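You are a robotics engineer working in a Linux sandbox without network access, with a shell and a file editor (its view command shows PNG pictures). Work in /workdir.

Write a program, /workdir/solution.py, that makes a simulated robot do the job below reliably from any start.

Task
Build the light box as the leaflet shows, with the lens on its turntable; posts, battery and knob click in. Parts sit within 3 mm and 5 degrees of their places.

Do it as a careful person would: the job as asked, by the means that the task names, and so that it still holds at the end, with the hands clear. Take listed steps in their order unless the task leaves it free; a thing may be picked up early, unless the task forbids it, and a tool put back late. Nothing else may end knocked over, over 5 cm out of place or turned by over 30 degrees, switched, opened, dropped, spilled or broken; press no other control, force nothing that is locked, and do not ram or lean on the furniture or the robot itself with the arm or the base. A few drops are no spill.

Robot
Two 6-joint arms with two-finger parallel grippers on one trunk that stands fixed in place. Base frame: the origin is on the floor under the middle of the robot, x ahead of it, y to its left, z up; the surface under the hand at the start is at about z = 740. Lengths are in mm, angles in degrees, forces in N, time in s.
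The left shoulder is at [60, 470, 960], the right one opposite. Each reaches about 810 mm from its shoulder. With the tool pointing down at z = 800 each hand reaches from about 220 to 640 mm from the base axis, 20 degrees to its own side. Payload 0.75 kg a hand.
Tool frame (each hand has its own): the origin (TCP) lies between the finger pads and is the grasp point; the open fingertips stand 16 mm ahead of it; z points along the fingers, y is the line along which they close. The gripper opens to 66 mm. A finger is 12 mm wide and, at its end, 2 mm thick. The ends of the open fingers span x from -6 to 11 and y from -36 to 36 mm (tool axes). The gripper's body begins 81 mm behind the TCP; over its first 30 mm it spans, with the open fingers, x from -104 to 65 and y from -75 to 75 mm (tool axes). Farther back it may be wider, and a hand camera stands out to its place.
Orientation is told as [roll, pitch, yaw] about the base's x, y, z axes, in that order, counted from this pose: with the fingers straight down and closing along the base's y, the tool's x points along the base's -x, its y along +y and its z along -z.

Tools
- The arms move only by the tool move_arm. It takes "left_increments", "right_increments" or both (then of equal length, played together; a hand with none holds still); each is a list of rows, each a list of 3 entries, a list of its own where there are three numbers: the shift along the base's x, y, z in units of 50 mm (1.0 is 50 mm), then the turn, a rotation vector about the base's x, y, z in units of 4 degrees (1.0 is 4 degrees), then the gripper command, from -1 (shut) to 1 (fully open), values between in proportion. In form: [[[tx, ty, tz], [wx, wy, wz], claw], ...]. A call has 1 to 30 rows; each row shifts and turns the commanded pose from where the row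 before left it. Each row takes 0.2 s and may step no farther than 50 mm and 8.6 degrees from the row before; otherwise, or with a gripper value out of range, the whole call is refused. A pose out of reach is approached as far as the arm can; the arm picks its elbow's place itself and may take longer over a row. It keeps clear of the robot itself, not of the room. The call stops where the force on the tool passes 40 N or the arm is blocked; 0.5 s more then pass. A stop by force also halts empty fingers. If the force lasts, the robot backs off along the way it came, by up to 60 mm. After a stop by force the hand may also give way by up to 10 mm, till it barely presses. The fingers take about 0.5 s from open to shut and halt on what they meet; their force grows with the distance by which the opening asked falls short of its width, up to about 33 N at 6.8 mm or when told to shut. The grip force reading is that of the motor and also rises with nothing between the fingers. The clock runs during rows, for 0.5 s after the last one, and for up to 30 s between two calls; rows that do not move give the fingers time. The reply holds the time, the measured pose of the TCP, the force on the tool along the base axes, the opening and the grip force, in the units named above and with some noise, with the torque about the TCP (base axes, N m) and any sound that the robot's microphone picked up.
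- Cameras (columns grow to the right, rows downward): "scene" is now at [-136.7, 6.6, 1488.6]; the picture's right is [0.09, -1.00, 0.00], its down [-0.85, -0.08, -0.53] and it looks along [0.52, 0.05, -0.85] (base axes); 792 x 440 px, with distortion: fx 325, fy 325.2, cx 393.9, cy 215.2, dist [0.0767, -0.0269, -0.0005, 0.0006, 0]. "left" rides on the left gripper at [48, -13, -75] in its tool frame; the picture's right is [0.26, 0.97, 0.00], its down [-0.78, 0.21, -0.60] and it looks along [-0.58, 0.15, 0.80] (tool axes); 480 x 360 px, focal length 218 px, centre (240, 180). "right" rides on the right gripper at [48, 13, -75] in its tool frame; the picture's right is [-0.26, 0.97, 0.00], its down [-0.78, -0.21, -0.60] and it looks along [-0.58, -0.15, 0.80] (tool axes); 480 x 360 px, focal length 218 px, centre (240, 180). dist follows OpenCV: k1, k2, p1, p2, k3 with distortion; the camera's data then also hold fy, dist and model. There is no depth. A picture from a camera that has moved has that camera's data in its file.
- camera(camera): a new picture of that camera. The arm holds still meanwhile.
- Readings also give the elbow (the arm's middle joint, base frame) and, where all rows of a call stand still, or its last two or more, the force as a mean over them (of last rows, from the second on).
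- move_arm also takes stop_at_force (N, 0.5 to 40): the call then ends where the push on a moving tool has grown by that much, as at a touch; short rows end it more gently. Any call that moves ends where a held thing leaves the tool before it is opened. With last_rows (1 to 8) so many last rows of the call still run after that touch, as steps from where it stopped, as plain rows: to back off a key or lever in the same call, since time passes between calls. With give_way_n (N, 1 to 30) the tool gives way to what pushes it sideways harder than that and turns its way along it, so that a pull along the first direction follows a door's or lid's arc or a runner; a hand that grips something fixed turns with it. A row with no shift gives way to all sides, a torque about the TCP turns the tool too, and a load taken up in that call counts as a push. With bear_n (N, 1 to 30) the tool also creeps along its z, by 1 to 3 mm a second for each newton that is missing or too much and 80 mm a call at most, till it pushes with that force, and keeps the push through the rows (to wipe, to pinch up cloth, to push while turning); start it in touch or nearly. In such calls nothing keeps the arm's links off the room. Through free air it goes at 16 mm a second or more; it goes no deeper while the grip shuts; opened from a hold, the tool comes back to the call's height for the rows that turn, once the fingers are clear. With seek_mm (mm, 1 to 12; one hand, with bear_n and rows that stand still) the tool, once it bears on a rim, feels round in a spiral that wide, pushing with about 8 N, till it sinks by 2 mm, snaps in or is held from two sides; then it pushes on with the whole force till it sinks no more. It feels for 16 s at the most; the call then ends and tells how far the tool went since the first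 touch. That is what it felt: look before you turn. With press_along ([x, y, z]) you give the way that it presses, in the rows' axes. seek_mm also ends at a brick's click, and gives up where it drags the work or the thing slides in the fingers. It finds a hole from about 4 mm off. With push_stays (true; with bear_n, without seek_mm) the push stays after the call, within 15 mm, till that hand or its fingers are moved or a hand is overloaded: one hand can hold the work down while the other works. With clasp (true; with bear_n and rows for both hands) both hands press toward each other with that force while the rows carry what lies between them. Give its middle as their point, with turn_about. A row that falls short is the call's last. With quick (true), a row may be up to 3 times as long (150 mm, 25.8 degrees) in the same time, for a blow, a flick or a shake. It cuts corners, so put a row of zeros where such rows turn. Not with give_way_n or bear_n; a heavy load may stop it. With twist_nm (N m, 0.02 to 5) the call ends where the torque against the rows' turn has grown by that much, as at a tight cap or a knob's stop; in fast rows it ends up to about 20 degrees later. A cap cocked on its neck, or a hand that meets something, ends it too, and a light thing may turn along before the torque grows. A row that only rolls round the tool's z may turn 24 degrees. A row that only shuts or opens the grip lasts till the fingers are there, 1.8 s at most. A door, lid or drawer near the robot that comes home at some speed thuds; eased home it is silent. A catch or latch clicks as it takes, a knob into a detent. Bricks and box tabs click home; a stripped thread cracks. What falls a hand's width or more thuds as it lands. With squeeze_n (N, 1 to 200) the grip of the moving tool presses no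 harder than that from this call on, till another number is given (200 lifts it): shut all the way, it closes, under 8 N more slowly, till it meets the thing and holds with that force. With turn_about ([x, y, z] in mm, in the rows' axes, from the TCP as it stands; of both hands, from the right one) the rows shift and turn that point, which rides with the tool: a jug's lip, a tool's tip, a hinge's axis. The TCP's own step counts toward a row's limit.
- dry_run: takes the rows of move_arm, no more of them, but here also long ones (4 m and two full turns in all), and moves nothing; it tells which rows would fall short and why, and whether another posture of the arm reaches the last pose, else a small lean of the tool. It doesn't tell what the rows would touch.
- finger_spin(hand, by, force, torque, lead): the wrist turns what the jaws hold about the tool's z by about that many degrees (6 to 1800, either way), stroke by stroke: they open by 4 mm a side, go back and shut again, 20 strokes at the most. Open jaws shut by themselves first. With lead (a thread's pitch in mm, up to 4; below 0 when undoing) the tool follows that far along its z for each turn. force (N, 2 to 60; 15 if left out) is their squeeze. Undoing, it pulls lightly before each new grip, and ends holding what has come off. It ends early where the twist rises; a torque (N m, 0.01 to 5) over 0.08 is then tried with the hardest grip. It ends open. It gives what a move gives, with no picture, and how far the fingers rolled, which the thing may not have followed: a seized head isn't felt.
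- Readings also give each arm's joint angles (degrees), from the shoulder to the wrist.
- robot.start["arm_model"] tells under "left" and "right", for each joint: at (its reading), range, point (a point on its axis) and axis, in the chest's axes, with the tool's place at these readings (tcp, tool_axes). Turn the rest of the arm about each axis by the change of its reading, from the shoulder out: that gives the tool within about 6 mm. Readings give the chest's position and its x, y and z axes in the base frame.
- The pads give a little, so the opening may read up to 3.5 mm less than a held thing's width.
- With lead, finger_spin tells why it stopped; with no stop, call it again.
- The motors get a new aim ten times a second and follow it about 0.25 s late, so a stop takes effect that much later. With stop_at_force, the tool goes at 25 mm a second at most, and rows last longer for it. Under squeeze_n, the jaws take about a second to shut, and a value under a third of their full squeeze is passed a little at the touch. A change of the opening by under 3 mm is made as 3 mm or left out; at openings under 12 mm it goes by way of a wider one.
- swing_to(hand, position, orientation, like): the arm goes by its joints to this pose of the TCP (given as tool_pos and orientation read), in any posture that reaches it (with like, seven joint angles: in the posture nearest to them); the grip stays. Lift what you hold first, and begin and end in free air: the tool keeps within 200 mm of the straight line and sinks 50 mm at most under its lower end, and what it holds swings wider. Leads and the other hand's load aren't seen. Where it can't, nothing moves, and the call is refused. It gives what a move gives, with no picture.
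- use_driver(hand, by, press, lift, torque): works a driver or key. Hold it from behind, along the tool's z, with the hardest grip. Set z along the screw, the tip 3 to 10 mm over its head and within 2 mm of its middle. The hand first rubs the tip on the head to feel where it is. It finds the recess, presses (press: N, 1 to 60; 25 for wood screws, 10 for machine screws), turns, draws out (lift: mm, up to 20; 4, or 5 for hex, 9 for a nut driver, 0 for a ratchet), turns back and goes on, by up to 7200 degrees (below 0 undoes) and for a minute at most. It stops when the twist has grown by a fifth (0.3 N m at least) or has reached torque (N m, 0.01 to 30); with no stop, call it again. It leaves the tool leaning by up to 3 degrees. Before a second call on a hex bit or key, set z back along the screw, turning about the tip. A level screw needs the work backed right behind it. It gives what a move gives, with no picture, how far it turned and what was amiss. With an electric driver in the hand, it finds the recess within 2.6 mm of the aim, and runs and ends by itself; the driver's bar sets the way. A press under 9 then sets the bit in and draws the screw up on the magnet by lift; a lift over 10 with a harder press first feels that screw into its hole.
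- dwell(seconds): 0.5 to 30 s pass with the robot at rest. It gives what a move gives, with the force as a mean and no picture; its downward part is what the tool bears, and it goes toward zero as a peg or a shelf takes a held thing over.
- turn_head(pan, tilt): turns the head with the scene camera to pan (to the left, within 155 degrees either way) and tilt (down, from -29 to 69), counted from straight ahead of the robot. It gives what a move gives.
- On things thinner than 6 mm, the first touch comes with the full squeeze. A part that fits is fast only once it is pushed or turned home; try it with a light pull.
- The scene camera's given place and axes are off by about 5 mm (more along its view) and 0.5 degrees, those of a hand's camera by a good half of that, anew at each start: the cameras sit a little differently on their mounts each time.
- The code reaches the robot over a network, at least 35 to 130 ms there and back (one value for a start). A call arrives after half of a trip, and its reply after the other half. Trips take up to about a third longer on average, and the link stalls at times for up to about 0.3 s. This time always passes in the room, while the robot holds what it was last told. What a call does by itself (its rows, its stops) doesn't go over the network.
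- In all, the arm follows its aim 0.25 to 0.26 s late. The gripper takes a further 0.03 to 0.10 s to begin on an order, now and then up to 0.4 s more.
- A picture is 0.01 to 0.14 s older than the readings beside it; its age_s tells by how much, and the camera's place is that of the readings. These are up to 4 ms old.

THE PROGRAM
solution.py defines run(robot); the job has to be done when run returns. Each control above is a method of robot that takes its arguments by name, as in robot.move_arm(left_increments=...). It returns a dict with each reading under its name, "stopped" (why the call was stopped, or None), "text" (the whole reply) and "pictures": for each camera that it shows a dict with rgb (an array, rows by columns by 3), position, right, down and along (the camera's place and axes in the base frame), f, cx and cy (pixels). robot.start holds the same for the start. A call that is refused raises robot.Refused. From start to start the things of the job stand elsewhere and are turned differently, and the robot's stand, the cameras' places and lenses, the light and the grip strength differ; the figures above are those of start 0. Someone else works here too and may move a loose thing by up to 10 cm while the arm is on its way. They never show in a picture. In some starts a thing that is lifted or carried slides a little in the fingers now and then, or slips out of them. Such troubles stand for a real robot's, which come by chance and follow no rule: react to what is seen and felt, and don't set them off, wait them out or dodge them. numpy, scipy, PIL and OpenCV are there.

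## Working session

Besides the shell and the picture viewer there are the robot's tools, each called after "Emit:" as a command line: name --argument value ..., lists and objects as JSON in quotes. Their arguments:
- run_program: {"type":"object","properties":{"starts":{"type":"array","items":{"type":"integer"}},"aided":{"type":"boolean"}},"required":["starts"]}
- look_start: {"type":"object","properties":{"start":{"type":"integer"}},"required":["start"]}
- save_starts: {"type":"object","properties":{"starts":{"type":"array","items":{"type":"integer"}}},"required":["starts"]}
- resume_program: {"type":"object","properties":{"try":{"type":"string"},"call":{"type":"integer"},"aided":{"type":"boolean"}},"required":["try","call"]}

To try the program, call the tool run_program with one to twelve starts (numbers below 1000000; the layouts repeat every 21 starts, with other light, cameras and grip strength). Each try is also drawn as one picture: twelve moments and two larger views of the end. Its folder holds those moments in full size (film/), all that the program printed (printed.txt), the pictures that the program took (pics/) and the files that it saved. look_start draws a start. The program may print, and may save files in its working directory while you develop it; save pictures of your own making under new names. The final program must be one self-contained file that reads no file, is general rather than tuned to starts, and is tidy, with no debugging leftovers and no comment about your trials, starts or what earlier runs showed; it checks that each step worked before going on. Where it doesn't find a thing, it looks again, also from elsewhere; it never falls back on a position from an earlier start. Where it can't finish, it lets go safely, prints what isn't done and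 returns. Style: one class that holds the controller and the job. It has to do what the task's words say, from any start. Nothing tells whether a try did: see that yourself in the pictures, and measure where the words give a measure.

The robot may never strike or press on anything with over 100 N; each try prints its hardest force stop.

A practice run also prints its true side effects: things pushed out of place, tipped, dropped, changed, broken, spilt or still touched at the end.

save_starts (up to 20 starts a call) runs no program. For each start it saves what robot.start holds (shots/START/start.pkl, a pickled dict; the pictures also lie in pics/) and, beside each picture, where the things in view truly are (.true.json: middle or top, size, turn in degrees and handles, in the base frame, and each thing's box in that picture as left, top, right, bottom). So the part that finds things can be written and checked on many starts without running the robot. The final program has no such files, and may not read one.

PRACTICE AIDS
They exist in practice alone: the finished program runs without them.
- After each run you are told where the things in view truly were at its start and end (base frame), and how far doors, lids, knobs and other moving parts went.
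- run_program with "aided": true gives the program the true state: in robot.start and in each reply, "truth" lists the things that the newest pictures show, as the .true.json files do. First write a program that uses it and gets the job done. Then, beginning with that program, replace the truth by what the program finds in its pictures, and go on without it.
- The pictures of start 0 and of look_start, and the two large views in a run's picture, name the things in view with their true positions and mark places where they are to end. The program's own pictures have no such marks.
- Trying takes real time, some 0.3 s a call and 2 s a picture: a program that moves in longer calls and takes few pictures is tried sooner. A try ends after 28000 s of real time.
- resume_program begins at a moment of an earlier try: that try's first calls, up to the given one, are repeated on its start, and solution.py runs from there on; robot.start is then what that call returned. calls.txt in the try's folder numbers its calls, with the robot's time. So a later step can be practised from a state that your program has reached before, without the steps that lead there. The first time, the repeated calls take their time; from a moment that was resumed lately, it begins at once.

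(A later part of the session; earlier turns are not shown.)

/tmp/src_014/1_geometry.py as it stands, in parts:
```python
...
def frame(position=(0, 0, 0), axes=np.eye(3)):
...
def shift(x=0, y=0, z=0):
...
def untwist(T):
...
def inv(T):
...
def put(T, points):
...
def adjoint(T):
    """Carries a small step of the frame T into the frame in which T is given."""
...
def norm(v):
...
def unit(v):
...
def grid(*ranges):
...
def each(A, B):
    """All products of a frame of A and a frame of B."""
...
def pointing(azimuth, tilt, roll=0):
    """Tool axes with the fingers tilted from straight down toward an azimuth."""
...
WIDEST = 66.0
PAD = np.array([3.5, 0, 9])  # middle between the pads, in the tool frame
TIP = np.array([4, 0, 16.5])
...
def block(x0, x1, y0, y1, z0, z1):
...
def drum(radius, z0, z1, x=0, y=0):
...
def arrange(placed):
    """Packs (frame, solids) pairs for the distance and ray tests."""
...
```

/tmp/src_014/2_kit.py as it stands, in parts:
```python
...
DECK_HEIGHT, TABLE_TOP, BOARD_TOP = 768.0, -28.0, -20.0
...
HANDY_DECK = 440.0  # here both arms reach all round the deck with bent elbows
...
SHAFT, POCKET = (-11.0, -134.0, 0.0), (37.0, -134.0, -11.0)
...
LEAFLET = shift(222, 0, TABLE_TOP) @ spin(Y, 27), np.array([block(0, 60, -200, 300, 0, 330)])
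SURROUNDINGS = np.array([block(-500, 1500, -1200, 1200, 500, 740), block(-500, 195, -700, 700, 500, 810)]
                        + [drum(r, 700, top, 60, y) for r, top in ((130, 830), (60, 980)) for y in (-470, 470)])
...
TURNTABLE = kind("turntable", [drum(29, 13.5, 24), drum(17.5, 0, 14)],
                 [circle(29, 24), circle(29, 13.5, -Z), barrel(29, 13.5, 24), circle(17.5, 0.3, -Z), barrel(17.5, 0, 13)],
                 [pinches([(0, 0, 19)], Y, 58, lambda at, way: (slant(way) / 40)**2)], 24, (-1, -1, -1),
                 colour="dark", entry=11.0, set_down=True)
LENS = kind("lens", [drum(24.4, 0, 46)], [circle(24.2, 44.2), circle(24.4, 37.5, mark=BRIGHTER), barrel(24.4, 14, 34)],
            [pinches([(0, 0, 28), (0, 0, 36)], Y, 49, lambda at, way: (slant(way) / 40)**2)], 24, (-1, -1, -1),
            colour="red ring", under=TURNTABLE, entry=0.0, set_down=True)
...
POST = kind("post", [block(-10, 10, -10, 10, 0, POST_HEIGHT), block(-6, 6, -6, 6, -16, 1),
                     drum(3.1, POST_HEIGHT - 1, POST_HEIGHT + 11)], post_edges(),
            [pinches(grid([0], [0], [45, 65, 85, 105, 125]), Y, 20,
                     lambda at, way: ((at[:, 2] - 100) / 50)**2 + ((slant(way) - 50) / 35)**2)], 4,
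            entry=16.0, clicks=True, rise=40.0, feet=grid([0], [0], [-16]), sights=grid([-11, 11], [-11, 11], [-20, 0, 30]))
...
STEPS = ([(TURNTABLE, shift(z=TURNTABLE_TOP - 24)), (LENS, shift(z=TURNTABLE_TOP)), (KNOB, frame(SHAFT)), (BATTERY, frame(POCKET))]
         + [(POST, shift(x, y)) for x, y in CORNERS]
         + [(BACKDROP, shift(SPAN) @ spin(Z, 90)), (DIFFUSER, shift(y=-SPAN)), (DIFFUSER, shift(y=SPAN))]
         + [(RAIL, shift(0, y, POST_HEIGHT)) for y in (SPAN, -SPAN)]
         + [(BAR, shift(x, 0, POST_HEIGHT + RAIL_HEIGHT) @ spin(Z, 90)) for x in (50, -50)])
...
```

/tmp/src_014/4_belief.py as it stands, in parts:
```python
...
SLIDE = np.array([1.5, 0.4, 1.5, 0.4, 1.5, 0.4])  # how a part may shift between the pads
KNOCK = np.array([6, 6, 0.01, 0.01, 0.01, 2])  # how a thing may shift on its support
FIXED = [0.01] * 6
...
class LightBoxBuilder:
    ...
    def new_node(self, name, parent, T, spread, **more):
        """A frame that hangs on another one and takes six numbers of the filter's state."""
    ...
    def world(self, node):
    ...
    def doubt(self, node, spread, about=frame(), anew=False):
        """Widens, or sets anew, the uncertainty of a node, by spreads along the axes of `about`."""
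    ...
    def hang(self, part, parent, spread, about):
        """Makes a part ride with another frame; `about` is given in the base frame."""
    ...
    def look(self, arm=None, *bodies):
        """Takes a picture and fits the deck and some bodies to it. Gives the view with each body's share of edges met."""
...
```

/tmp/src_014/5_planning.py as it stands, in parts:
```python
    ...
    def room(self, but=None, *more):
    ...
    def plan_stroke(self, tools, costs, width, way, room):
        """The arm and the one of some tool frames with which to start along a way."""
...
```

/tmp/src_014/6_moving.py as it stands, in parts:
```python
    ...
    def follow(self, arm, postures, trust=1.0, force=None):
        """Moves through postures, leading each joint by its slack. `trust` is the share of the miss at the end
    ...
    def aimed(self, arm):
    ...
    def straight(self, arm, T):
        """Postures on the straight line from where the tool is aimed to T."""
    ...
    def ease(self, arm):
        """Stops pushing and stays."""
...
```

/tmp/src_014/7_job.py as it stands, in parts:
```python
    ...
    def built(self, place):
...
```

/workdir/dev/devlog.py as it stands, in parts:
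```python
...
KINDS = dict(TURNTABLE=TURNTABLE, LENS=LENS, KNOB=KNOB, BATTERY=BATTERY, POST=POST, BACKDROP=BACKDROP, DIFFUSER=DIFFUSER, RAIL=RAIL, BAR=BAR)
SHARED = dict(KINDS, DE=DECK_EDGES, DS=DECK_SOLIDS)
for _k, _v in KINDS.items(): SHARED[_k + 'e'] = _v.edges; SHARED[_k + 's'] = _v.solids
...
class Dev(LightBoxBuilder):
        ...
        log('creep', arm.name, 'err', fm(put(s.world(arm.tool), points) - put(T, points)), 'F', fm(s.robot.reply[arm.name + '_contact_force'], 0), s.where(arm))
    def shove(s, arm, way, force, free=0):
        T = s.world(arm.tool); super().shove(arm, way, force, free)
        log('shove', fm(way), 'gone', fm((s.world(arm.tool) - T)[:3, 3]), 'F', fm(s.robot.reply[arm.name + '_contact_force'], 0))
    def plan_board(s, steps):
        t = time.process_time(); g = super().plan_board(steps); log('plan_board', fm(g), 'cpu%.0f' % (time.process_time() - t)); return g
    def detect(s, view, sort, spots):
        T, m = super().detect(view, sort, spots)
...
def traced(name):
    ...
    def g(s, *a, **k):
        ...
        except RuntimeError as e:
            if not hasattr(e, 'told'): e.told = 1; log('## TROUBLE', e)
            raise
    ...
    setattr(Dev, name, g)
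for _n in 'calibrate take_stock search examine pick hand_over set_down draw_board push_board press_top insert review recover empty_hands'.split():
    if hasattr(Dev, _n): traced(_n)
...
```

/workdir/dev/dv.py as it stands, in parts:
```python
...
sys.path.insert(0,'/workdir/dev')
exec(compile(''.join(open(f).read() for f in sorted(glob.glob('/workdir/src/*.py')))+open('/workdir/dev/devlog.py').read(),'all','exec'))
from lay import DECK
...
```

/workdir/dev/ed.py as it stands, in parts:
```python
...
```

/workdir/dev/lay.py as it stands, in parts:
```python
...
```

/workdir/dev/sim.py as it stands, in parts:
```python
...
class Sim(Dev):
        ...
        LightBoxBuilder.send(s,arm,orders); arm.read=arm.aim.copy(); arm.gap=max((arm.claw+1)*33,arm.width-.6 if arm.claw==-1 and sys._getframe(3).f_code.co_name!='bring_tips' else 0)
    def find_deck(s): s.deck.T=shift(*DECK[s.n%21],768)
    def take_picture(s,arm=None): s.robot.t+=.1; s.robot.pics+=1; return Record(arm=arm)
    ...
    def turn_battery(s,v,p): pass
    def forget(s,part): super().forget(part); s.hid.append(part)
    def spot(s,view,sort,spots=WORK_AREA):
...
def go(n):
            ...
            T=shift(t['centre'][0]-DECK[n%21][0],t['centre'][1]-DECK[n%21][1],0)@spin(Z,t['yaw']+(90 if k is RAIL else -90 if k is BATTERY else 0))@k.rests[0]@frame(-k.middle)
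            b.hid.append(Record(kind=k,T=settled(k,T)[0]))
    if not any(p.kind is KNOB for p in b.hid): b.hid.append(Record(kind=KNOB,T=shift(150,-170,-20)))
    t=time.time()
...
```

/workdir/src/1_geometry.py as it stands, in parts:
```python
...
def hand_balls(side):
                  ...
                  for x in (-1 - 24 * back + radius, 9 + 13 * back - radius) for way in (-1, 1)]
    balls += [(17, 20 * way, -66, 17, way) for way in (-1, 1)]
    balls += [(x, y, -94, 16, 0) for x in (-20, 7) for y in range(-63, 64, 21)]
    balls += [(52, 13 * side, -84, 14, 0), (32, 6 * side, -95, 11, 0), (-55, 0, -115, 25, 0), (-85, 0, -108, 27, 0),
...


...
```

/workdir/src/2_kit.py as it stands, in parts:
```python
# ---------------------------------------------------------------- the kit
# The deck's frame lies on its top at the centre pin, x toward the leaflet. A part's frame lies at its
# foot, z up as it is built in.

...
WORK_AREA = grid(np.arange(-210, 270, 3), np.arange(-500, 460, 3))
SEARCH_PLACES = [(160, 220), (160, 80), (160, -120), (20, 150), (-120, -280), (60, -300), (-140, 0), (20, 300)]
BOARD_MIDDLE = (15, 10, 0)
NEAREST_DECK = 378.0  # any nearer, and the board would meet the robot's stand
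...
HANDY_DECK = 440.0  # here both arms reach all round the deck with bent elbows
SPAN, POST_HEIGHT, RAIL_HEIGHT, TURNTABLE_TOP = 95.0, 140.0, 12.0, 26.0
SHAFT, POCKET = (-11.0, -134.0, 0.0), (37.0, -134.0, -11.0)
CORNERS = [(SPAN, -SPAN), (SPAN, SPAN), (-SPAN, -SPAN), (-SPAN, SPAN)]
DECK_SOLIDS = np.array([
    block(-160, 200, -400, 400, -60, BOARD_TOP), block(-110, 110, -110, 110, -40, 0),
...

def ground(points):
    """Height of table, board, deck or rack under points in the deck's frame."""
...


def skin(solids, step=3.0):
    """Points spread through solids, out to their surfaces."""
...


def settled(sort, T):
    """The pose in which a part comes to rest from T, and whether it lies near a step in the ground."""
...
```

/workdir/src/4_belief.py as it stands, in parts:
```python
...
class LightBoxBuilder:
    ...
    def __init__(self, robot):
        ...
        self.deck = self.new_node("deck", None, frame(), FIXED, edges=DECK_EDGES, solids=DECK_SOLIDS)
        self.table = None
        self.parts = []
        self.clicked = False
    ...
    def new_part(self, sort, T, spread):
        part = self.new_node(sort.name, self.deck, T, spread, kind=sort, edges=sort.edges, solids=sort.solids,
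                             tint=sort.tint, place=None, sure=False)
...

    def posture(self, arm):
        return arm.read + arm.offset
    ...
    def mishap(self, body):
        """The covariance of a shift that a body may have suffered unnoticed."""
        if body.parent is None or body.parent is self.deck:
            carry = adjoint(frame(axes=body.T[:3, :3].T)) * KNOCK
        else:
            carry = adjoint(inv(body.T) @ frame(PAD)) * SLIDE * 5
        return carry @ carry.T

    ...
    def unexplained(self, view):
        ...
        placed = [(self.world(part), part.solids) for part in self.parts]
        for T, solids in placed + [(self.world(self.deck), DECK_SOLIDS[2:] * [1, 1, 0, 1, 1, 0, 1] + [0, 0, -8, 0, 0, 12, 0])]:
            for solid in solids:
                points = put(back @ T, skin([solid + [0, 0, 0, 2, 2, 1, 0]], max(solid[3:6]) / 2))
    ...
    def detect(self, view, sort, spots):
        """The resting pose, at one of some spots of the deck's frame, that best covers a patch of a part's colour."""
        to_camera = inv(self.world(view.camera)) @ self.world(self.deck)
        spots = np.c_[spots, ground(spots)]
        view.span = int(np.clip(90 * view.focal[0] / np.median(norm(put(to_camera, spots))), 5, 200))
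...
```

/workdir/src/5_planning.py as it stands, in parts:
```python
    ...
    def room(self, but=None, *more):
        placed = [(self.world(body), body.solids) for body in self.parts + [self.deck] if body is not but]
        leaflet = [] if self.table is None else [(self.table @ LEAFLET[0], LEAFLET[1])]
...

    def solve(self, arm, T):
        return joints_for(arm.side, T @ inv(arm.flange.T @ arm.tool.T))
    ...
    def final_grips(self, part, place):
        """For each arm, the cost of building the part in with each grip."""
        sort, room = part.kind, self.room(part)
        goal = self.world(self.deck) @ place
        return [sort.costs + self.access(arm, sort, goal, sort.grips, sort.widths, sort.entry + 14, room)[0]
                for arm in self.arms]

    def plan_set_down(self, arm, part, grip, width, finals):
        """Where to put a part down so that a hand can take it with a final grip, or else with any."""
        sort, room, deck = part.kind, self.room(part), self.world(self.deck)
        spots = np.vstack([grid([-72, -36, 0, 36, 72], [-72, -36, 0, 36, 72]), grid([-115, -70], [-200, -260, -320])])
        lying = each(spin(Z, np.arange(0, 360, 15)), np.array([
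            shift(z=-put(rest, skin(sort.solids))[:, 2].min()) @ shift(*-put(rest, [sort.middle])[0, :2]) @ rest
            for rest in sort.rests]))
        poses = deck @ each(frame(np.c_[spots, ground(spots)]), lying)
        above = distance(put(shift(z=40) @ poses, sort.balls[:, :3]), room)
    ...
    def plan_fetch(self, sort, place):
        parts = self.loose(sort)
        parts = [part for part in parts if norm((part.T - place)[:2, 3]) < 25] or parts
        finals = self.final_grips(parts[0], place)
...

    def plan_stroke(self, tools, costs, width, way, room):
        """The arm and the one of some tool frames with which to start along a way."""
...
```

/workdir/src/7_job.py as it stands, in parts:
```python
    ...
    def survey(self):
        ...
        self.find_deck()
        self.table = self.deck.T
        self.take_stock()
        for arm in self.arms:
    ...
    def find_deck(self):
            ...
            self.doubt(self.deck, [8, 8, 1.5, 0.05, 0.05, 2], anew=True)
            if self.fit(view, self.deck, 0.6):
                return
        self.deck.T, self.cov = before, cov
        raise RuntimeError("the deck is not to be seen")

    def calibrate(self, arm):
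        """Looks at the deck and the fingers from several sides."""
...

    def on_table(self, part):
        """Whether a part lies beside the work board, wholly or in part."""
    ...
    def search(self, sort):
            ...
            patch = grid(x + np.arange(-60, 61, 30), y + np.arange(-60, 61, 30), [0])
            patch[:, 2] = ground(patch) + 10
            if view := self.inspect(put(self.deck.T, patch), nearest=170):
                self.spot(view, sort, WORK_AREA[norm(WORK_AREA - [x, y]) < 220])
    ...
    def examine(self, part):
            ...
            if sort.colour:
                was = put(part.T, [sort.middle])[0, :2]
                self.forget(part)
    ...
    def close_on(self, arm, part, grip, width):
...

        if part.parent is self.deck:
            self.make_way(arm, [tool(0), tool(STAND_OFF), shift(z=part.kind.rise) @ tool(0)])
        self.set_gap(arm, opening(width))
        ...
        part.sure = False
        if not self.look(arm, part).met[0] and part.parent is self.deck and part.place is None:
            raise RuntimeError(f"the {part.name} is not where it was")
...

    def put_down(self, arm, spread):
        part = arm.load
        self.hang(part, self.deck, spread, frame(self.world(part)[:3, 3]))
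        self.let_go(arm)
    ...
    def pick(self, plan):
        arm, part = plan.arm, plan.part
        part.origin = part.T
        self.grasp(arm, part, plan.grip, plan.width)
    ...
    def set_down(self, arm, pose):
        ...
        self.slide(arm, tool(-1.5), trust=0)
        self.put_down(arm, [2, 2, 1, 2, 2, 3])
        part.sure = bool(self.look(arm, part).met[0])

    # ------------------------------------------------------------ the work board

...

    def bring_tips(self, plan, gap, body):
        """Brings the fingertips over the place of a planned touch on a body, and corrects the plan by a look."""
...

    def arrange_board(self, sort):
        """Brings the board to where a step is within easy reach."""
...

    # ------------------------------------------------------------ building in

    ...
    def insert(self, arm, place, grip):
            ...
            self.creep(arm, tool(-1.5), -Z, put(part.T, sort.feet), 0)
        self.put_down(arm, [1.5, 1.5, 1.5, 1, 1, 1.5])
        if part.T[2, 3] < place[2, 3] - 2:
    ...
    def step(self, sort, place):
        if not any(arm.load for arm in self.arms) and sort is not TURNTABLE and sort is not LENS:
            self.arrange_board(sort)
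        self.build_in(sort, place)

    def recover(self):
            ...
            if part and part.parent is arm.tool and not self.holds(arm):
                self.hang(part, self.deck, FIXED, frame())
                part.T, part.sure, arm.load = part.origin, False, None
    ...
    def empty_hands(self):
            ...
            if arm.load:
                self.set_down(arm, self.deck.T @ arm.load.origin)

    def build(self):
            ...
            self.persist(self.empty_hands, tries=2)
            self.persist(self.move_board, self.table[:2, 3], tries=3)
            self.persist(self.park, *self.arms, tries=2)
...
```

```bash
cd /workdir/dev; cat > /tmp/e1.py <<'E'
from ed import sub
sub(1,
("""    balls += [(17, 20 * way, -66, 17, way) for way in (-1, 1)]
""","""    balls += [(x, way * (3 + 5 * back), 16.5 - 66 * back, 3, way) for way in (-1, 1)
              for back in (0.45, 0.6, 0.75, 0.9, 1.05) for x in (2 - 24 * back, 6 + 13 * back)]
    balls += [(17, 20 * way, -66, 17, way) for way in (-1, 1)]
"""))
sub(2,
("""# The deck's frame lies on its top at the centre pin, x toward the leaflet. A part's frame lies at its
# foot, z up as it is built in.""","""# The deck's frame lies on its top at the centre pin, x toward the leaflet. The deck is loose on the work
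# board, whose frame is where the deck's is at first. A part's frame lies at its foot, z up as it is built in."""),
(("BOARD_MIDDLE =","SPAN, POST"),"""HANDY_DECK = 448.0  # here both arms reach all round the deck with bent elbows
LONGEST_DRAW = 70.0  # any farther, and the near posts would stand beyond the board's edge
LEFT_MOVED = 44.0  # how far from its first place the deck may stay
"""),
(("DECK_SOLIDS = np","DECK_EDGES"),"""BOARD_SOLIDS = np.array([block(-160, 200, -400, 400, -60, BOARD_TOP), block(-121, -89, 144, 366, -40, -2),
                         block(-3, 13, 181, 339, -40, 5), block(107, 123, 181, 339, -40, 5)])
DECK_SOLIDS = np.array([block(-110, 110, -110, 110, -40, 0), block(-29, 74, -155, -100, -40, 0),
                        drum(3.5, -5, 13), drum(3, -5, 10, *SHAFT[:2])])
"""),
("(-120, -280), (60, -300), (-140, 0), (20, 300)]","(-120, -280), (-165, -100), (60, -300), (-150, 80), (20, 300)]"),
(("def ground(points):","def skin"),'''def top_of(solids, points):
    """Height of some blocks, or else of the table, under points."""
    over = (np.abs(points[..., None, :2] - solids[:, :2]) <= solids[:, 3:5]).all(-1)
    return np.where(over, solids[:, 2] + solids[:, 5], TABLE_TOP).max(-1)


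'''),
("def settled(sort, T):","def settled(sort, T, ground):"))
sub(4,
("""        self.table = None
""","""        self.board = self.new_node("board", None, frame(), FIXED, solids=BOARD_SOLIDS)
"""),
("self.new_node(sort.name, self.deck, T,","self.new_node(sort.name, self.board, T,"),
("""    def posture(self, arm):""",'''    def held(self, body):
        return any(body.parent is arm.tool for arm in self.arms)

    def ground(self, points):
        """Height of table, board, rack or deck under points in the board's frame."""
        T = inv(self.deck.T) @ self.board.T
        return np.maximum(top_of(BOARD_SOLIDS, points), top_of(DECK_SOLIDS[:2], points[..., :2] @ T[:2, :2].T + T[:2, 3]))

    def posture(self, arm):'''),
("""        if body.parent is None or body.parent is self.deck:
            carry = adjoint(frame(axes=body.T[:3, :3].T)) * KNOCK
        else:
            carry = adjoint(inv(body.T) @ frame(PAD)) * SLIDE * 5
""","""        if self.held(body):
            carry = adjoint(inv(body.T) @ frame(PAD)) * SLIDE * 5
            carry[:, 4] *= max(1, 70 / body.solids[0, 3:6].max())
        else:
            carry = adjoint(frame(axes=body.T[:3, :3].T)) * KNOCK
"""),
("""        for T, solids in placed + [(self.world(self.deck), DECK_SOLIDS[2:] * [1, 1, 0, 1, 1, 0, 1] + [0, 0, -8, 0, 0, 12, 0])]:
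""","""        placed += [(base.T, base.solids[1:] * [1, 1, 0, 1, 1, 0, 1] + [0, 0, -8, 0, 0, 12, 0]) for base in (self.deck, self.board)]
        for T, solids in placed:
"""),
("some spots of the deck's frame","some spots of the board's frame"),
("@ self.world(self.deck)\n        spots = np.c_[spots, ground(spots)]","@ self.board.T\n        spots = np.c_[spots, self.ground(spots)]"))
sub(5,
(("        placed = [(self.world(body), body.solids) for body in self.parts + [self.deck]","    def solve"),
"""        placed = [(self.world(body), body.solids) for body in self.parts + [self.deck, self.board] if body is not but]
        return arrange(placed + [(self.board.T @ LEAFLET[0], LEAFLET[1]), (frame(), SURROUNDINGS), *more])

"""),
("goal = self.world(self.deck) @ place","goal = self.deck.T @ place"),
("""        sort, room, deck = part.kind, self.room(part), self.world(self.deck)
        spots = np.vstack([grid([-72, -36, 0, 36, 72], [-72, -36, 0, 36, 72]), grid([-115, -70], [-200, -260, -320])])
""","""        sort, room = part.kind, self.room(part)
        spots = put(inv(self.board.T) @ self.deck.T, grid([-72, -36, 0, 36, 72], [-72, -36, 0, 36, 72], [0]))[:, :2]
        spots = np.vstack([spots, grid([-115, -70], [-220, -270, -320])])
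"""),
("poses = deck @ each(frame(np.c_[spots, ground(spots)]), lying)","poses = self.board.T @ each(frame(np.c_[spots, self.ground(spots)]), lying)"),
("if norm((part.T - place)[:2, 3]) < 25] or parts","if norm((self.world(part) - self.deck.T @ place)[:2, 3]) < 25] or parts"),
(("    def plan_board","    def plan_stroke"),""))
sub(7,
("""        self.table = self.deck.T
""",""),
("""            if self.fit(view, self.deck, 0.6):
                return
""","""            if self.fit(view, self.deck, 0.6):
                self.board.T = self.deck.T
                self.cov[self.board.at] = self.cov[self.deck.at]
                self.cov[:, self.board.at] = self.cov[:, self.deck.at]
                return
"""),
(("    def on_table","    def forget"),""),
("settled(sort, T)","settled(sort, T, self.ground)"),
("patch[:, 2] = ground(patch) + 10","patch[:, 2] = self.ground(patch) + 10"),
("self.inspect(put(self.deck.T, patch)","self.inspect(put(self.board.T, patch)"),
("        if part.parent is self.deck:\n","        if not self.held(part):\n"),
("and part.parent is self.deck and part.place is None:","and not self.held(part) and part.place is None:"),
("""    def put_down(self, arm, spread):
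        part = arm.load
        self.hang(part, self.deck, spread,""","""    def put_down(self, arm, base, spread):
        part = arm.load
        self.hang(part, base, spread,"""),
("self.put_down(arm, [2, 2, 1, 2, 2, 3])","self.put_down(arm, self.board, [2, 2, 1, 2, 2, 3])"),
("self.put_down(arm, [1.5,","self.put_down(arm, self.deck, [1.5,"),
("part.origin = part.T","part.origin = inv(self.board.T) @ self.world(part)"),
("self.hang(part, self.deck, FIXED, frame())","self.hang(part, self.board, FIXED, frame())"),
("self.set_down(arm, self.deck.T @ arm.load.origin)","self.set_down(arm, self.board.T @ arm.load.origin)"),
("was = put(part.T, [sort.middle])[0, :2]","was = put(inv(self.board.T) @ self.world(part), [sort.middle])[0, :2]"),
(("    # ------------------------------------------------------------ the work board","    def bring_tips"),
'''    # ------------------------------------------------------------ sliding the deck

    def shove(self, arm, way, force, free=0):
        """Goes along a way with a force. The deck goes along once the hand has gone the free part of it."""
        start = self.world(arm.tool)
        try:
            self.follow(arm, self.straight(arm, frame(way + free * unit(way)) @ self.aimed(arm)), 0, force)
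        finally:
            gone = (self.world(arm.tool) - start)[:3, 3] * [1, 1, 0]
            self.deck.T = frame(max(norm(gone) - free, 0) * unit(gone)) @ self.deck.T
            self.doubt(self.deck, [3, 3, 0.1, 0.02, 0.02, 1 + norm(gone) / 15])
        arm.aim = arm.read
        self.look(arm)

    def draw_deck(self):
        """Draws a far deck nearer by the turntable, which sits on its pin."""
        def way():
            return (self.board.T - self.deck.T)[:3, 3] * [1, 1, 0] - draw * X

        draw = np.clip(self.board.T[0, 3] - HANDY_DECK, 0, LONGEST_DRAW)
        draw = draw if draw > 60 else min(draw, LEFT_MOVED - 6)
        if norm(way()) < 20:
            return
        part = self.built(STEPS[0][1])
        tools = each(self.world(part) @ TURNTABLE.turns, TURNTABLE.grips)
        plan = self.plan_stroke(tools, np.resize(TURNTABLE.costs, len(tools)), 58, way(), self.room(part))
        if plan is None:
            raise RuntimeError("no hand can draw the deck")
        arm, force = plan.arm, 12
        self.make_way(arm, [plan.tool, frame(way()) @ plan.tool])
        self.close_on(arm, part, inv(self.world(part)) @ plan.tool, 58)
        try:
            for _ in range(8):
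                before = way()
                if norm(before) < 7:
                    break
                self.shove(arm, before * min(0.7, 25 / norm(before)), force * unit(before) - 4 * Z)
                force += 3 * (norm(before - way()) < 4)
        finally:
            self.let_go(arm)
        self.look(arm, part)

    def return_deck(self):
        """Pushes the deck back toward its first place with both fingertips at its near side."""
        for force in (10, 12, 15, 18, 21):
            moved = inv(self.deck.T) @ self.board.T
            if norm(moved[:2, 3]) < LEFT_MOVED or moved[0, 3] < 20:
                return
            way = (moved[0, 3] - 20) * self.deck.T[:3, 0]
            tools = self.deck.T @ shift(-120, -5, -10) @ pointing(0, np.arange(15, 46, 7.5)) @ frame(-TIP)
            plan = self.plan_stroke(tools, np.zeros(len(tools)), WIDEST, way, self.room())
            if plan is None:
                break
            self.bring_tips(plan, WIDEST, self.deck)
            self.slide(plan.arm, plan.tool, 0.5)
            self.shove(plan.arm, way, force * unit(way), 7)
            self.ease(plan.arm)
            self.slide(plan.arm, shift(-20, 0, 25) @ self.aimed(plan.arm))
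        raise RuntimeError("the deck does not slide back")

'''),
(("    def arrange_board","    # ------------------------------------------------------------ building in"),""),
("""        if not any(arm.load for arm in self.arms) and sort is not TURNTABLE and sort is not LENS:
            self.arrange_board(sort)
""","""        if sort is LENS and not any(arm.load for arm in self.arms):
            self.draw_deck()
"""),
("self.persist(self.move_board, self.table[:2, 3], tries=3)","self.persist(self.return_deck, tries=3)"))
sub('/workdir/dev/devlog.py',
(("    def plan_board","    def detect"),""),
("draw_board push_board","draw_deck return_deck"),
("DS=DECK_SOLIDS)","DS=DECK_SOLIDS, BS=BOARD_SOLIDS)"),
("'F', fm(s.robot.reply[arm.name + '_contact_force'], 0))\n    def detect","'F', fm(s.robot.reply[arm.name + '_contact_force'], 0), 'deck', fm(untwist(inv(s.board.T) @ s.deck.T)))\n    def detect"))
sub('/workdir/dev/sim.py',
("s.deck.T=shift(*DECK[s.n%21],768)","s.board.T=s.deck.T=shift(*DECK[s.n%21],768)"),
(("    def shove","def go"),""),
("settled(k,T)[0]","settled(k,T,lambda p:top_of(BOARD_SOLIDS,p))[0]"),
("elif '_board' in l and '>' in l: o+=' '+w[3][:4]+re.sub(r'\\.\\d','',w[4]+','+w[5])","elif ' shove' in l: o+='~'"),
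("T=shift(150,-170,-20)","T=shift(150,-30,-20)"))
E
python3 /tmp/e1.py; export OMP_NUM_THREADS=1 OPENBLAS_NUM_THREADS=1; (python3 sim.py 0 1 2 3 4 5 6 7 8 9 10 > /tmp/a.txt 2>&1 & python3 sim.py 11 12 13 14 15 16 17 18 19 20 > /tmp/b.txt 2>&1; wait); cat /tmp/a.txt /tmp/b.txt | sed -E 's/## TROUBLE//g; s/(Trouble: [^.]*\.)//g' | cut -c1-330
```

```text
0 t834 calls381 pics158 cpu18 |0 1r |1 0r |2 draw[-62,40 2r |3 14S 4r |4 draw[62,-40 1r |5 1l |6 1l |7 1l |8 4l |9 6Hr |10 1l |11 7r |12 2r |13 3r |14 2r  The light box is built.
1 t844 calls385 pics160 cpu17 |0 1l |1 1r |2 draw[-112,40 3l |3 7S 4r |4 draw[62,-40 1r |5 1l |6 1l |7 1l |8 4l |9 6Hr |10 1l |11 7r |12 2r |13 3r |14 2r push[50,-0  The light box is built.
2 t853 calls387 pics160 cpu17 |0 1r |1 0r |2 draw[-112,0 4r |3 8S 4r |4 draw[62,0 1r |5 1r |6 1l |7 1l |8 5l |9 7Hr |10 1l |11 4r |12 2r |13 3r |14 2r push[50,0  The light box is built.
3 t800 calls382 pics160 cpu15 |0 1r |1 0r |2 draw[-50,0 2r |3 8S 4r |4 1r |5 1r |6 1r |7 1l |8 7Hr |9 7Hr |10 2l |11 3r |12 2r |13 2r |14 2r push[50,-0  The light box is built.
4 t861 calls386 pics160 cpu13 |0 1l |1 1r |2 draw[-112,0 2r |3 8S 4r |4 draw[62,0 1r |5 1l |6 1l |7 1l |8 3l |9 5l |10 0l |11 10Hl |12 2r |13 5r |14 2r push[50,0  The light box is built.
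5 t743 calls342 pics146 cpu11 |0 1r |1 1r |2 3l |3 3r |4 1r |5 1l |6 1l |7 1l |8 3l |9 5l |10 0l |11 9Hl |12 2r |13 5r |14 2r  The light box is built.
6 t813 calls382 pics160 cpu13 |0 1r |1 0r |2 draw[-50,0 4r |3 8S 4r |4 1r |5 1r |6 1r |7 1l |8 7Hr |9 7Hr |10 2l |11 3r |12 2r |13 2r |14 2r push[50,-0  The light box is built.
7 t827 calls373 pics156 cpu13 |0 1r |1 1r |2 draw[-162,0 5l |3 3r |4 draw[62,-0 1r |5 1l |6 1l |7 1l |8 4l |9 6Hr |10 1l |11 7r |12 2r |13 3r |14 2r push[100,0  The light box is built.
8 t807 calls386 pics161 cpu16 |0 0r |1 0r |2 draw[-62,90 7S 2r |3 5r |4 draw[62,-90 1r |5 1r |6 1r |7 1l |8 7Hr |9 7Hr |10 2l |11 3r |12 2r |13 2r |14 2r  The light box is built.
9 t900 calls405 pics164 cpu22 |0 1r |1 0r |2 draw[-112,40 7S 2r |3 14S 4r |4 draw[62,-40 1r |5 1r |6 1l |7 1l |8 5l |9 7Hr |10 1l |11 4r |12 2r |13 2r |14 2r push[50,-0  The light box is built.
10 t776 calls360 pics153 cpu12 |0 1r |1 0r |2 draw[-100,0 2r |3 7r |4 1r |5 1r |6 1l |7 1l |8 5l |9 7Hr |10 1l |11 4r |12 2r |13 3r |14 2r push[100,-0  The light box is built.
11 t815 calls374 pics157 cpu14 |0 1r |1 0r |2 draw[-50,0 3r |3 8S 4r |4 1r |5 1r |6 1l |7 1l |8 5l |9 7Hr |10 1l |11 4r |12 2r |13 3r |14 2r push[50,-0  The light box is built.
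12 t733 calls350 pics149 cpu11 |0 0r |1 0r |2 2r |3 3r |4 1r |5 1r |6 1r |7 1l |8 7Hr |9 7Hr |10 2l |11 3r |12 3r |13 2r |14 2r  The light box is built.
13 t848 calls386 pics160 cpu16 |0 1r |1 0r |2 draw[-112,90 3l |3 8S 4r |4 draw[62,-90 1r |5 1r |6 1l |7 1l |8 5l |9 7Hr |10 1l |11 4r |12 2r |13 3r |14 2r push[50,0  The light box is built.
14 t846 calls389 pics161 cpu17 |0 1r |1 1r |2 draw[-100,0 6S 2r |3 8S 4r |4 1r |5 1l |6 1l |7 1l |8 4l |9 6Hr |10 1l |11 7r |12 2r |13 3r |14 2r push[100,-0  The light box is built.
15 t837 calls375 pics156 cpu13 |0 1r |1 0r |2 draw[-112,0 7r |3 3r |4 draw[62,0 1r |5 1r |6 1l |7 1l |8 5l |9 7Hr |10 1l |11 4r |12 2r |13 3r |14 2r push[50,0  The light box is built.
16 t834 calls377 pics157 cpu14 |0 1r |1 1r |2 draw[-100,0 6l |3 8S 4r |4 1r |5 1l |6 1l |7 1l |8 4l |9 6Hr |10 1l |11 7r |12 2r |13 3r |14 2r push[100,-0  The light box is built.
17 t748 calls351 pics150 cpu14 |0 0r |1 0r |2 4r |3 7S 4r |4 1r |5 1r |6 1r |7 1l |8 3r |9 7Hr |10 4l |11 2r |12 2r |13 2r |14 2r  The light box is built.
18 t830 calls380 pics158 cpu14 |0 1r |1 0r |2 draw[-62,0 3r |3 10S 4r |4 draw[62,-0 1r |5 1l |6 1l |7 1l |8 4l |9 6Hr |10 1l |11 7r |12 2r |13 3r |14 2r  The light box is built.
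19 t784 calls358 pics152 cpu41 |0 2r |1 1r |2 draw[-100,0 |2 |2 |2 |2 ## GAVE UP step |3 9S 3r |4 1r |5 1r |6 1l |7 1l |8 5l |9 7Hr |10 1l |11 4r |12 2r |13 3r |14 2r push[100,0  Not done: knob.
20 t782 calls360 pics153 cpu12 |0 1r |1 0r |2 draw[-50,0 3r |3 3r |4 1r |5 1r |6 1r |7 1l |8 3r |9 7Hr |10 4l |11 2r |12 2r |13 2r |14 2r push[50,0  The light box is built.Traceback (most recent call last):
  File "/tmp/e1.py", line 1, in <module>
    from ed import sub
ModuleNotFoundError: No module named 'ed'
```

```bash
cd /workdir/dev; python3 - < /tmp/e1.py && { export OMP_NUM_THREADS=1 OPENBLAS_NUM_THREADS=1; cat > all.sh <<'E'
#!/bin/bash
# all.sh [layouts]: mock on two cores
export OMP_NUM_THREADS=1 OPENBLAS_NUM_THREADS=1; L=(${@:-$(seq 0 20)}); h=$(( (${#L[@]}+1)/2 ))
python3 sim.py ${L[@]:0:h} > /tmp/a.txt 2>&1 & python3 sim.py ${L[@]:h} > /tmp/b.txt 2>&1; wait
cat /tmp/a.txt /tmp/b.txt | sed -E 's/## TROUBLE//g; s/The light box is built/OK/; s/## GAVE UP step/XX/g' | cut -c1-${W:-260}
E
chmod +x all.sh; ./all.sh; }
```

```text
0 t709 calls327 pics141 cpu15 |0 1r |1 0r |2 2r |3 |3 |3 |3 |3 XX |4 1r |5 1l |6 1l |7 1l |8 4l |9 7Hr |10 1l |11 7r |12 2r |13 3r |14 2r  Not done: battery.
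1 t746 calls345 pics149 cpu16 |0 1l |1~~ 0r |2 |2 |2 |2 |2 XX |3 7S 2r |4 1r |5 1l |6 1l |7 1l |8 6l |9 6Hr |10 1l |11 7r |12 2r |13 4r |14 2r  Not done: knob.
2 t672 calls311 pics138 cpu14 |0 1r |1~~ 0r |2 |2 |2 |2 |2 XX |3 |3 |3 |3 |3 XX |4 1r |5 1l |6 1l |7 1l |8 7l |9 6Hr |10 1l |11 6r |12 2r |13 3r |14 2r  Not done: knob, battery.
3 t770 calls370 pics157 cpu16 |0 1r |1~~ 0r |2 3r |3 8S 3r |4 1r |5 1r |6 1l |7 1l |8 7Hr |9 7Hr |10 2l |11 3r |12 2r |13 2r |14 2r  OK.
4 t705 calls317 pics138 cpu14 |0 1l |1~~ 1r |2 |2 |2 |2 |2 XX |3 |3 |3 |3 |3 XX |4 2r |5 1l |6 1l |7 1l |8 3l |9 6l |10 0l |11 10Hl |12 2r |13 5r |14 3r  Not done: knob, battery.
5 t756 calls341 pics146 cpu14 |0 1r |1 1r |2 3l |3 3r |4 1r |5 1l |6 1l |7 1l |8 3l |9 6l |10 0l |11 10Hl |12 2r |13 5r |14 2r  OK.
6 t693 calls324 pics141 cpu15 |0 1r |1~~ 0r |2 |2 |2 |2 |2 XX |3 |3 |3 |3 |3 XX |4 1r |5 1r |6 1l |7 1l |8 7Hr |9 7Hr |10 2l |11 3r |12 2r |13 2r |14 2r  Not done: knob, battery.
7 t757 calls351 pics152 cpu16 |0 1r |1~~~ 1r |2 |2 |2 |2 |2 XX |3 13S 3r |4 1r |5 1l |6 1l |7 1l |8 6l |9 6Hr |10 1l |11 8r |12 2r |13 7r |14 2r~  Not done: knob.
8 t707 calls341 pics148 cpu17 |0 0r |1 0r |2 |2 |2 |2 |2 XX |3 13S 3r |4 1r |5 1r |6 1r |7 1l |8 7Hr |9 7Hr |10 2l |11 3r |12 2r |13 2r |14 2r  Not done: knob.
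9 t674 calls313 pics138 cpu14 |0 1r |1~~ 0r |2 |2 |2 |2 |2 XX |3 |3 |3 |3 |3 XX |4 1r |5 1l |6 1l |7 1l |8 7l |9 6Hr |10 1l |11 6r |12 2r |13 2r |14 2r  Not done: knob, battery.
10 t728 calls347 pics151 cpu15 |0 1r |1~~~ 0r |2 |2 |2 |2 |2 XX |3 2r |4 1r |5 1l |6 1l |7 1l |8 8Hr |9 6Hr |10 2l |11 7r |12 2r |13 4r |14 2r~  Not done: knob.
11 t783 calls363 pics154 cpu15 |0 1r |1~~ 0r |2 3r |3 8S 3r |4 1r |5 1l |6 1l |7 1l |8 7l |9 7Hr |10 1l |11 6r |12 2r |13 3r |14 2r  OK.
12 t749 calls352 pics149 cpu14 |0 0r |1 0r |2 2r |3 3r |4 1r |5 1r |6 1r |7 1l |8 7Hr |9 7Hr |10 2l |11 3r |12 3r |13 2r |14 2r  OK.
13 t663 calls313 pics138 cpu13 |0 1r |1~~ 0r |2 |2 |2 |2 |2 XX |3 |3 |3 |3 |3 XX |4 1r |5 1l |6 1l |7 1l |8 7l |9 7Hr |10 1l |11 6r |12 2r |13 3r |14 2r  Not done: knob, battery.
14 t696 calls323 pics141 cpu15 |0 1r |1~~~ 0r |2 |2 |2 |2 |2 XX |3 |3 |3 |3 |3 XX |4 1r |5 1l |6 1l |7 1l |8 6l |9 6Hr |10 1l |11 8r |12 2r |13 7r |14 2r~  Not done: knob, battery.
15 t723 calls344 pics149 cpu16 |0 1r |1~~ 0r |2 |2 |2 |2 |2 XX |3 13S 3r |4 1r |5 1l |6 1l |7 1l |8 7l |9 6Hr |10 1l |11 6r |12 2r |13 3r |14 2r  Not done: knob.
16 t715 calls323 pics141 cpu16 |0 1r |1~~~ 0r |2 |2 |2 |2 |2 XX |3 |3 |3 |3 |3 XX |4 1r |5 1l |6 1l |7 1l |8 6l |9 7Hr |10 1l |11 8r |12 2r |13 4r |14 2r~  Not done: knob, battery.
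17 t747 calls352 pics150 cpu19 |0 0r |1 0r |2 4r |3 7S 4r |4 1r |5 1r |6 1r |7 1l |8 4r |9 7Hr |10 5l |11 2r |12 2r |13 2r |14 2r  OK.
18 t672 calls306 pics134 cpu17 |0 1r |1 0r |2 |2 |2 |2 |2 XX |3 |3 |3 |3 |3 XX |4 1r |5 1l |6 1l |7 1l |8 4l |9 7Hr |10 1l |11 7r |12 2r |13 3r |14 2r  Not done: knob, battery.
19 t700 calls331 pics144 cpu17 |0 2r |1~~~ 0r |2 |2 |2 |2 |2 XX |3 |3 |3 |3 |3 XX |4 1r |5 1l |6 1l |7 1l |8 8Hr |9 6Hr |10 2l |11 6r |12 2r |13 4r |14 2r~  Not done: knob, battery.
20 t768 calls352 pics150 cpu16 |0 1r |1~~ 0r |2 3r |3 3r |4 1r |5 1r |6 1r |7 1l |8 6r |9 7Hr |10 6l |11 2r |12 3r |13 2r |14 2r  OK.
```

Emit:
save_starts --starts '[25,31,40,46,52,61]'

```text
shots/25: start.pkl, pics/000_scene.true.json, pics/000_right.true.json, pics/000_left.true.json
shots/31: start.pkl, pics/000_scene.true.json, pics/000_right.true.json, pics/000_left.true.json
shots/40: start.pkl, pics/000_scene.true.json, pics/000_right.true.json, pics/000_left.true.json
shots/46: start.pkl, pics/000_scene.true.json, pics/000_right.true.json, pics/000_left.true.json
shots/52: start.pkl, pics/000_scene.true.json, pics/000_right.true.json, pics/000_left.true.json
shots/61: start.pkl, pics/000_scene.true.json, pics/000_right.true.json, pics/000_left.true.json
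```

```bash
cd /workdir; python3 - <<'E'
import sys; sys.path.insert(0,'dev')
import mock
from lay import DECK
for n in (4,25,46,10,31,52,19,40,61,0,21,42,1,22,2,23):
    o=f'{n:2d} {DECK[n%21]}'
    for t in sorted(mock.truths(n),key=lambda t:t['name']):
        if t['name'] in('turntable','red ringed lens','dimmer knob','lamp battery','light box deck'):
            c=t['centre']; o+=f" {t['name'].split()[-1][:4]}({c[0]-DECK[n%21][0]:.0f},{c[1]-DECK[n%21][1]:.0f},{c[2]:.0f}"+(f" y{t['yaw']:.0f}" if 'batt' in t['name'] else '')+')'
    print(o)
E
cat shots/0/pics/000_scene.true.json | head -c 1500; ls runs/014_start9/film; grep -n "pick\|knob\|=====" runs/014_start9/out.txt | head -20
```

```text
 4 (490, 35) batt(151,1,761 y-170) deck(0,-22,764) lens(-94,-385,771) turn(-175,-149,756)
25 (490, 35) batt(151,0,761 y-170) deck(0,-23,764) lens(-94,-385,771) turn(-175,-149,756)
46 (490, 35) batt(151,0,761 y-170) deck(0,-23,764) lens(-94,-385,771) turn(-175,-149,756)
10 (540, -65) batt(169,-103,761 y-156) deck(0,-23,764) lens(-93,-276,771) turn(-139,-376,760)
31 (540, -65) batt(169,-103,761 y-156) deck(0,-23,764) lens(-93,-276,771) turn(-139,-376,760)
52 (540, -65) batt(169,-103,761 y-156) deck(0,-23,764) lens(-93,-276,771) turn(-139,-376,760)
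19 (540, -65) batt(163,-147,761 y156) deck(0,-23,764) lens(-91,-395,771) turn(-172,-259,757)
40 (540, -65) batt(164,-146,761 y156) deck(0,-22,764) lens(-91,-395,771) turn(-172,-259,757)
61 (540, -65) batt(163,-147,761 y156) deck(0,-23,764) lens(-91,-395,771) turn(-172,-259,757)
 0 (440, -15) knob(152,-112,757) batt(162,139,761 y178) deck(0,-23,764) lens(-124,-358,771) turn(-124,-230,760)
21 (440, -15) knob(152,-112,757) batt(162,139,761 y178) lens(-124,-358,771) turn(-124,-230,760)
42 (440, -15) knob(152,-112,757) batt(162,139,761 y178) deck(0,-23,764) lens(-124,-358,771) turn(-124,-230,760)
 1 (490, -15) knob(123,164,757) batt(181,-150,761 y55) deck(0,-23,764) lens(-135,-331,771) turn(-177,-107,756)
22 (490, -15) knob(123,164,757) batt(181,-150,761 y55) deck(0,-22,764) lens(-135,-331,771) turn(-177,-107,756)
 2 (490, -65) knob(155,113,757) batt(154,17,761 y-18) deck(0,-23,764) lens(-125,-318,771) turn(-170,-205,757)
23 (490, -65) knob(155,113,757) batt(154,17,761 y-18) deck(0,-23,764) lens(-125,-318,771) turn(-170,-205,757)
{"time_s": 0.0, "things": [{"name": "backdrop panel", "centre": [500.0, 185.0, 819.0], "size": [178.0, 3.0, 137.0], "yaw": 0.0, "tilt": 0, "foot_top_z": [751.0, 888.0], "box": [340, 94, 357, 165]}, {"name": "diffuser panel", "centre": [500.0, 245.0, 819.0], "size": [178.0, 3.0, 137.0], "yaw": 0.0, "tilt": 0, "foot_top_z": [751.0, 888.0], "box": [315, 98, 338, 160]}, {"name": "diffuser panel", "centre": [500.0, 305.0, 819.0], "size": [178.0, 3.0, 137.0], "yaw": 0.0, "tilt": 0, "foot_top_z": [751.0, 888.0], "box": [291, 91, 318, 169]}, {"name": "turntable", "centre": [316.0, -245.0, 760.0], "size": [58.0, 58.0, 24.0], "yaw": -123.0, "tilt": 0, "foot_top_z": [748.0, 772.0], "box": [496, 205, 522, 227]}, {"name": "red ringed lens", "centre": [316.0, -373.0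, 771.0], "size": [49.0, 49.0, 46.0], "yaw": -4.0, "tilt": 0, "foot_top_z": [748.0, 794.0], "box": [548, 205, 578, 231]}, {"name": "top rail", "centre": [500.0, -220.0, 759.0], "size": [18.0, 212.0, 23.0], "yaw": -90.0, "tilt": 0, "foot_top_z": [748.0, 771.0], "box": [486, 133, 499, 193]}, {"name": "light bar", "centre": [500.0, -325.0, 754.0], "size": [214.0, 22.0, 13.0], "yaw": 0.0, "tilt": 0, "foot_top_z": [748.0, 761.0], "box": [521, 134, 541, 197]}, {"name": "top rail", "centre": [500.0, -270.0, 759.0], "size": [18.0, 212.0, 23.0], "yaw": -90.0, "tilt": 0, "foot_top_z": [748.0, 771.0], "box": [504, 136, 519, 195]}, {"name": "light bar", "centre": [500.0, -380.0, 754.0], "size": [214.0, 22.0, 13.0], "yaw": 0.0, "tilt": 0, "f00_0s.png
01_15s.png
02_46s.png
03_74s.png
04_102s.png
05_136s.png
06_176s.png
07_220s.png
08_271s.png
09_339s.png
10_424s.png
11_464s.png
8:   5     8   detect knob 0.71 [177.0 256.0 -11.0] yaw0
36:  20    52  ===== 0 turntable deck [489.1 -60.1 767.9 -0.0 0.0 0.7]
42:  22    56  > pick  cost1.3 pad[0 0 19] way[0.03 0.13 -0.99]
49:  24    62  ===== 0 turntable deck [488.7 -60.6 767.8 -0.0 0.0 0.7]
56:  26    63  > pick  cost1.6 pad[0 -0 19] way[-0.13 0.00 -0.99]
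93:  55   106  ===== 1 lens deck [488.6 -61.3 767.8 -0.0 0.0 0.6]
99:  57   111  > pick  cost0.4 pad[-0 0 36] way[0.13 0.03 -0.99]
135:  82   147  ===== 2 knob deck [488.3 -61.7 767.7 -0.0 0.0 0.6]
136:  82   147  > examine knob
138:  85   160   detect knob 0.61 [180.0 275.5 -11.0] yaw0
139:  85   160   fit left knob n52 met0.52 chi3 [0.3 -6.1 0.9 0.0 0.0 -0.0] sd[0.32 2.53 0.77 0.34 0.37 0.25] err[113.6 -458.2 0.1] t0
140:  85   160   fit left knob n52 met0.54 chi0 [-0.0 -0.7 -0.2 0.1 0.0 0.0] sd[0.24 2.35 0.71 0.32 0.36 0.25] err[112.9 -458.2 0.1] t0
164:  98   188  ===== 2 knob deck [472.3 -53.2 767.7 -0.0 0.0 0.6]
180: 108   205  ===== 2 knob deck [470.8 -52.1 767.8 -0.0 -0.0 1.2]
198: 120   223  ===== 2 knob deck [470.9 -52.2 767.8 -0.0 -0.0 1.3]
214: 130   239  ===== 2 knob deck [471.1 -52.1 767.8 -0.0 -0.0 1.2]
234: 142   257  ===== 3 battery deck [471.0 -52.1 767.8 -0.0 -0.0 1.2]
251: 153   275  ===== 3 battery deck [470.9 -51.3 767.7 -0.0 -0.0 1.2]
267: 163   291  ===== 3 battery deck [471.4 -51.2 767.8 -0.0 -0.0 1.2]
283: 173   307  ===== 3 battery deck [471.8 -50.2 767.8 -0.0 -0.0 1.2]
```

```bash
cd /workdir; python3 - <<'E'
import cv2,numpy as np
rows=[]
for n in (25,31,40):
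    s=cv2.imread(f'shots/{n}/pics/000_scene.png')[20:230,230:590]; s=cv2.resize(s,(617,360),interpolation=cv2.INTER_CUBIC)
    l,r=(cv2.imread(f'shots/{n}/pics/000_{c}.png')[::-1,::-1] for c in('left','right'))
    rows.append(np.hstack([s,l,r]))
cv2.imwrite('/tmp/v.png',np.vstack(rows))
E
```

```text
(no output)
```

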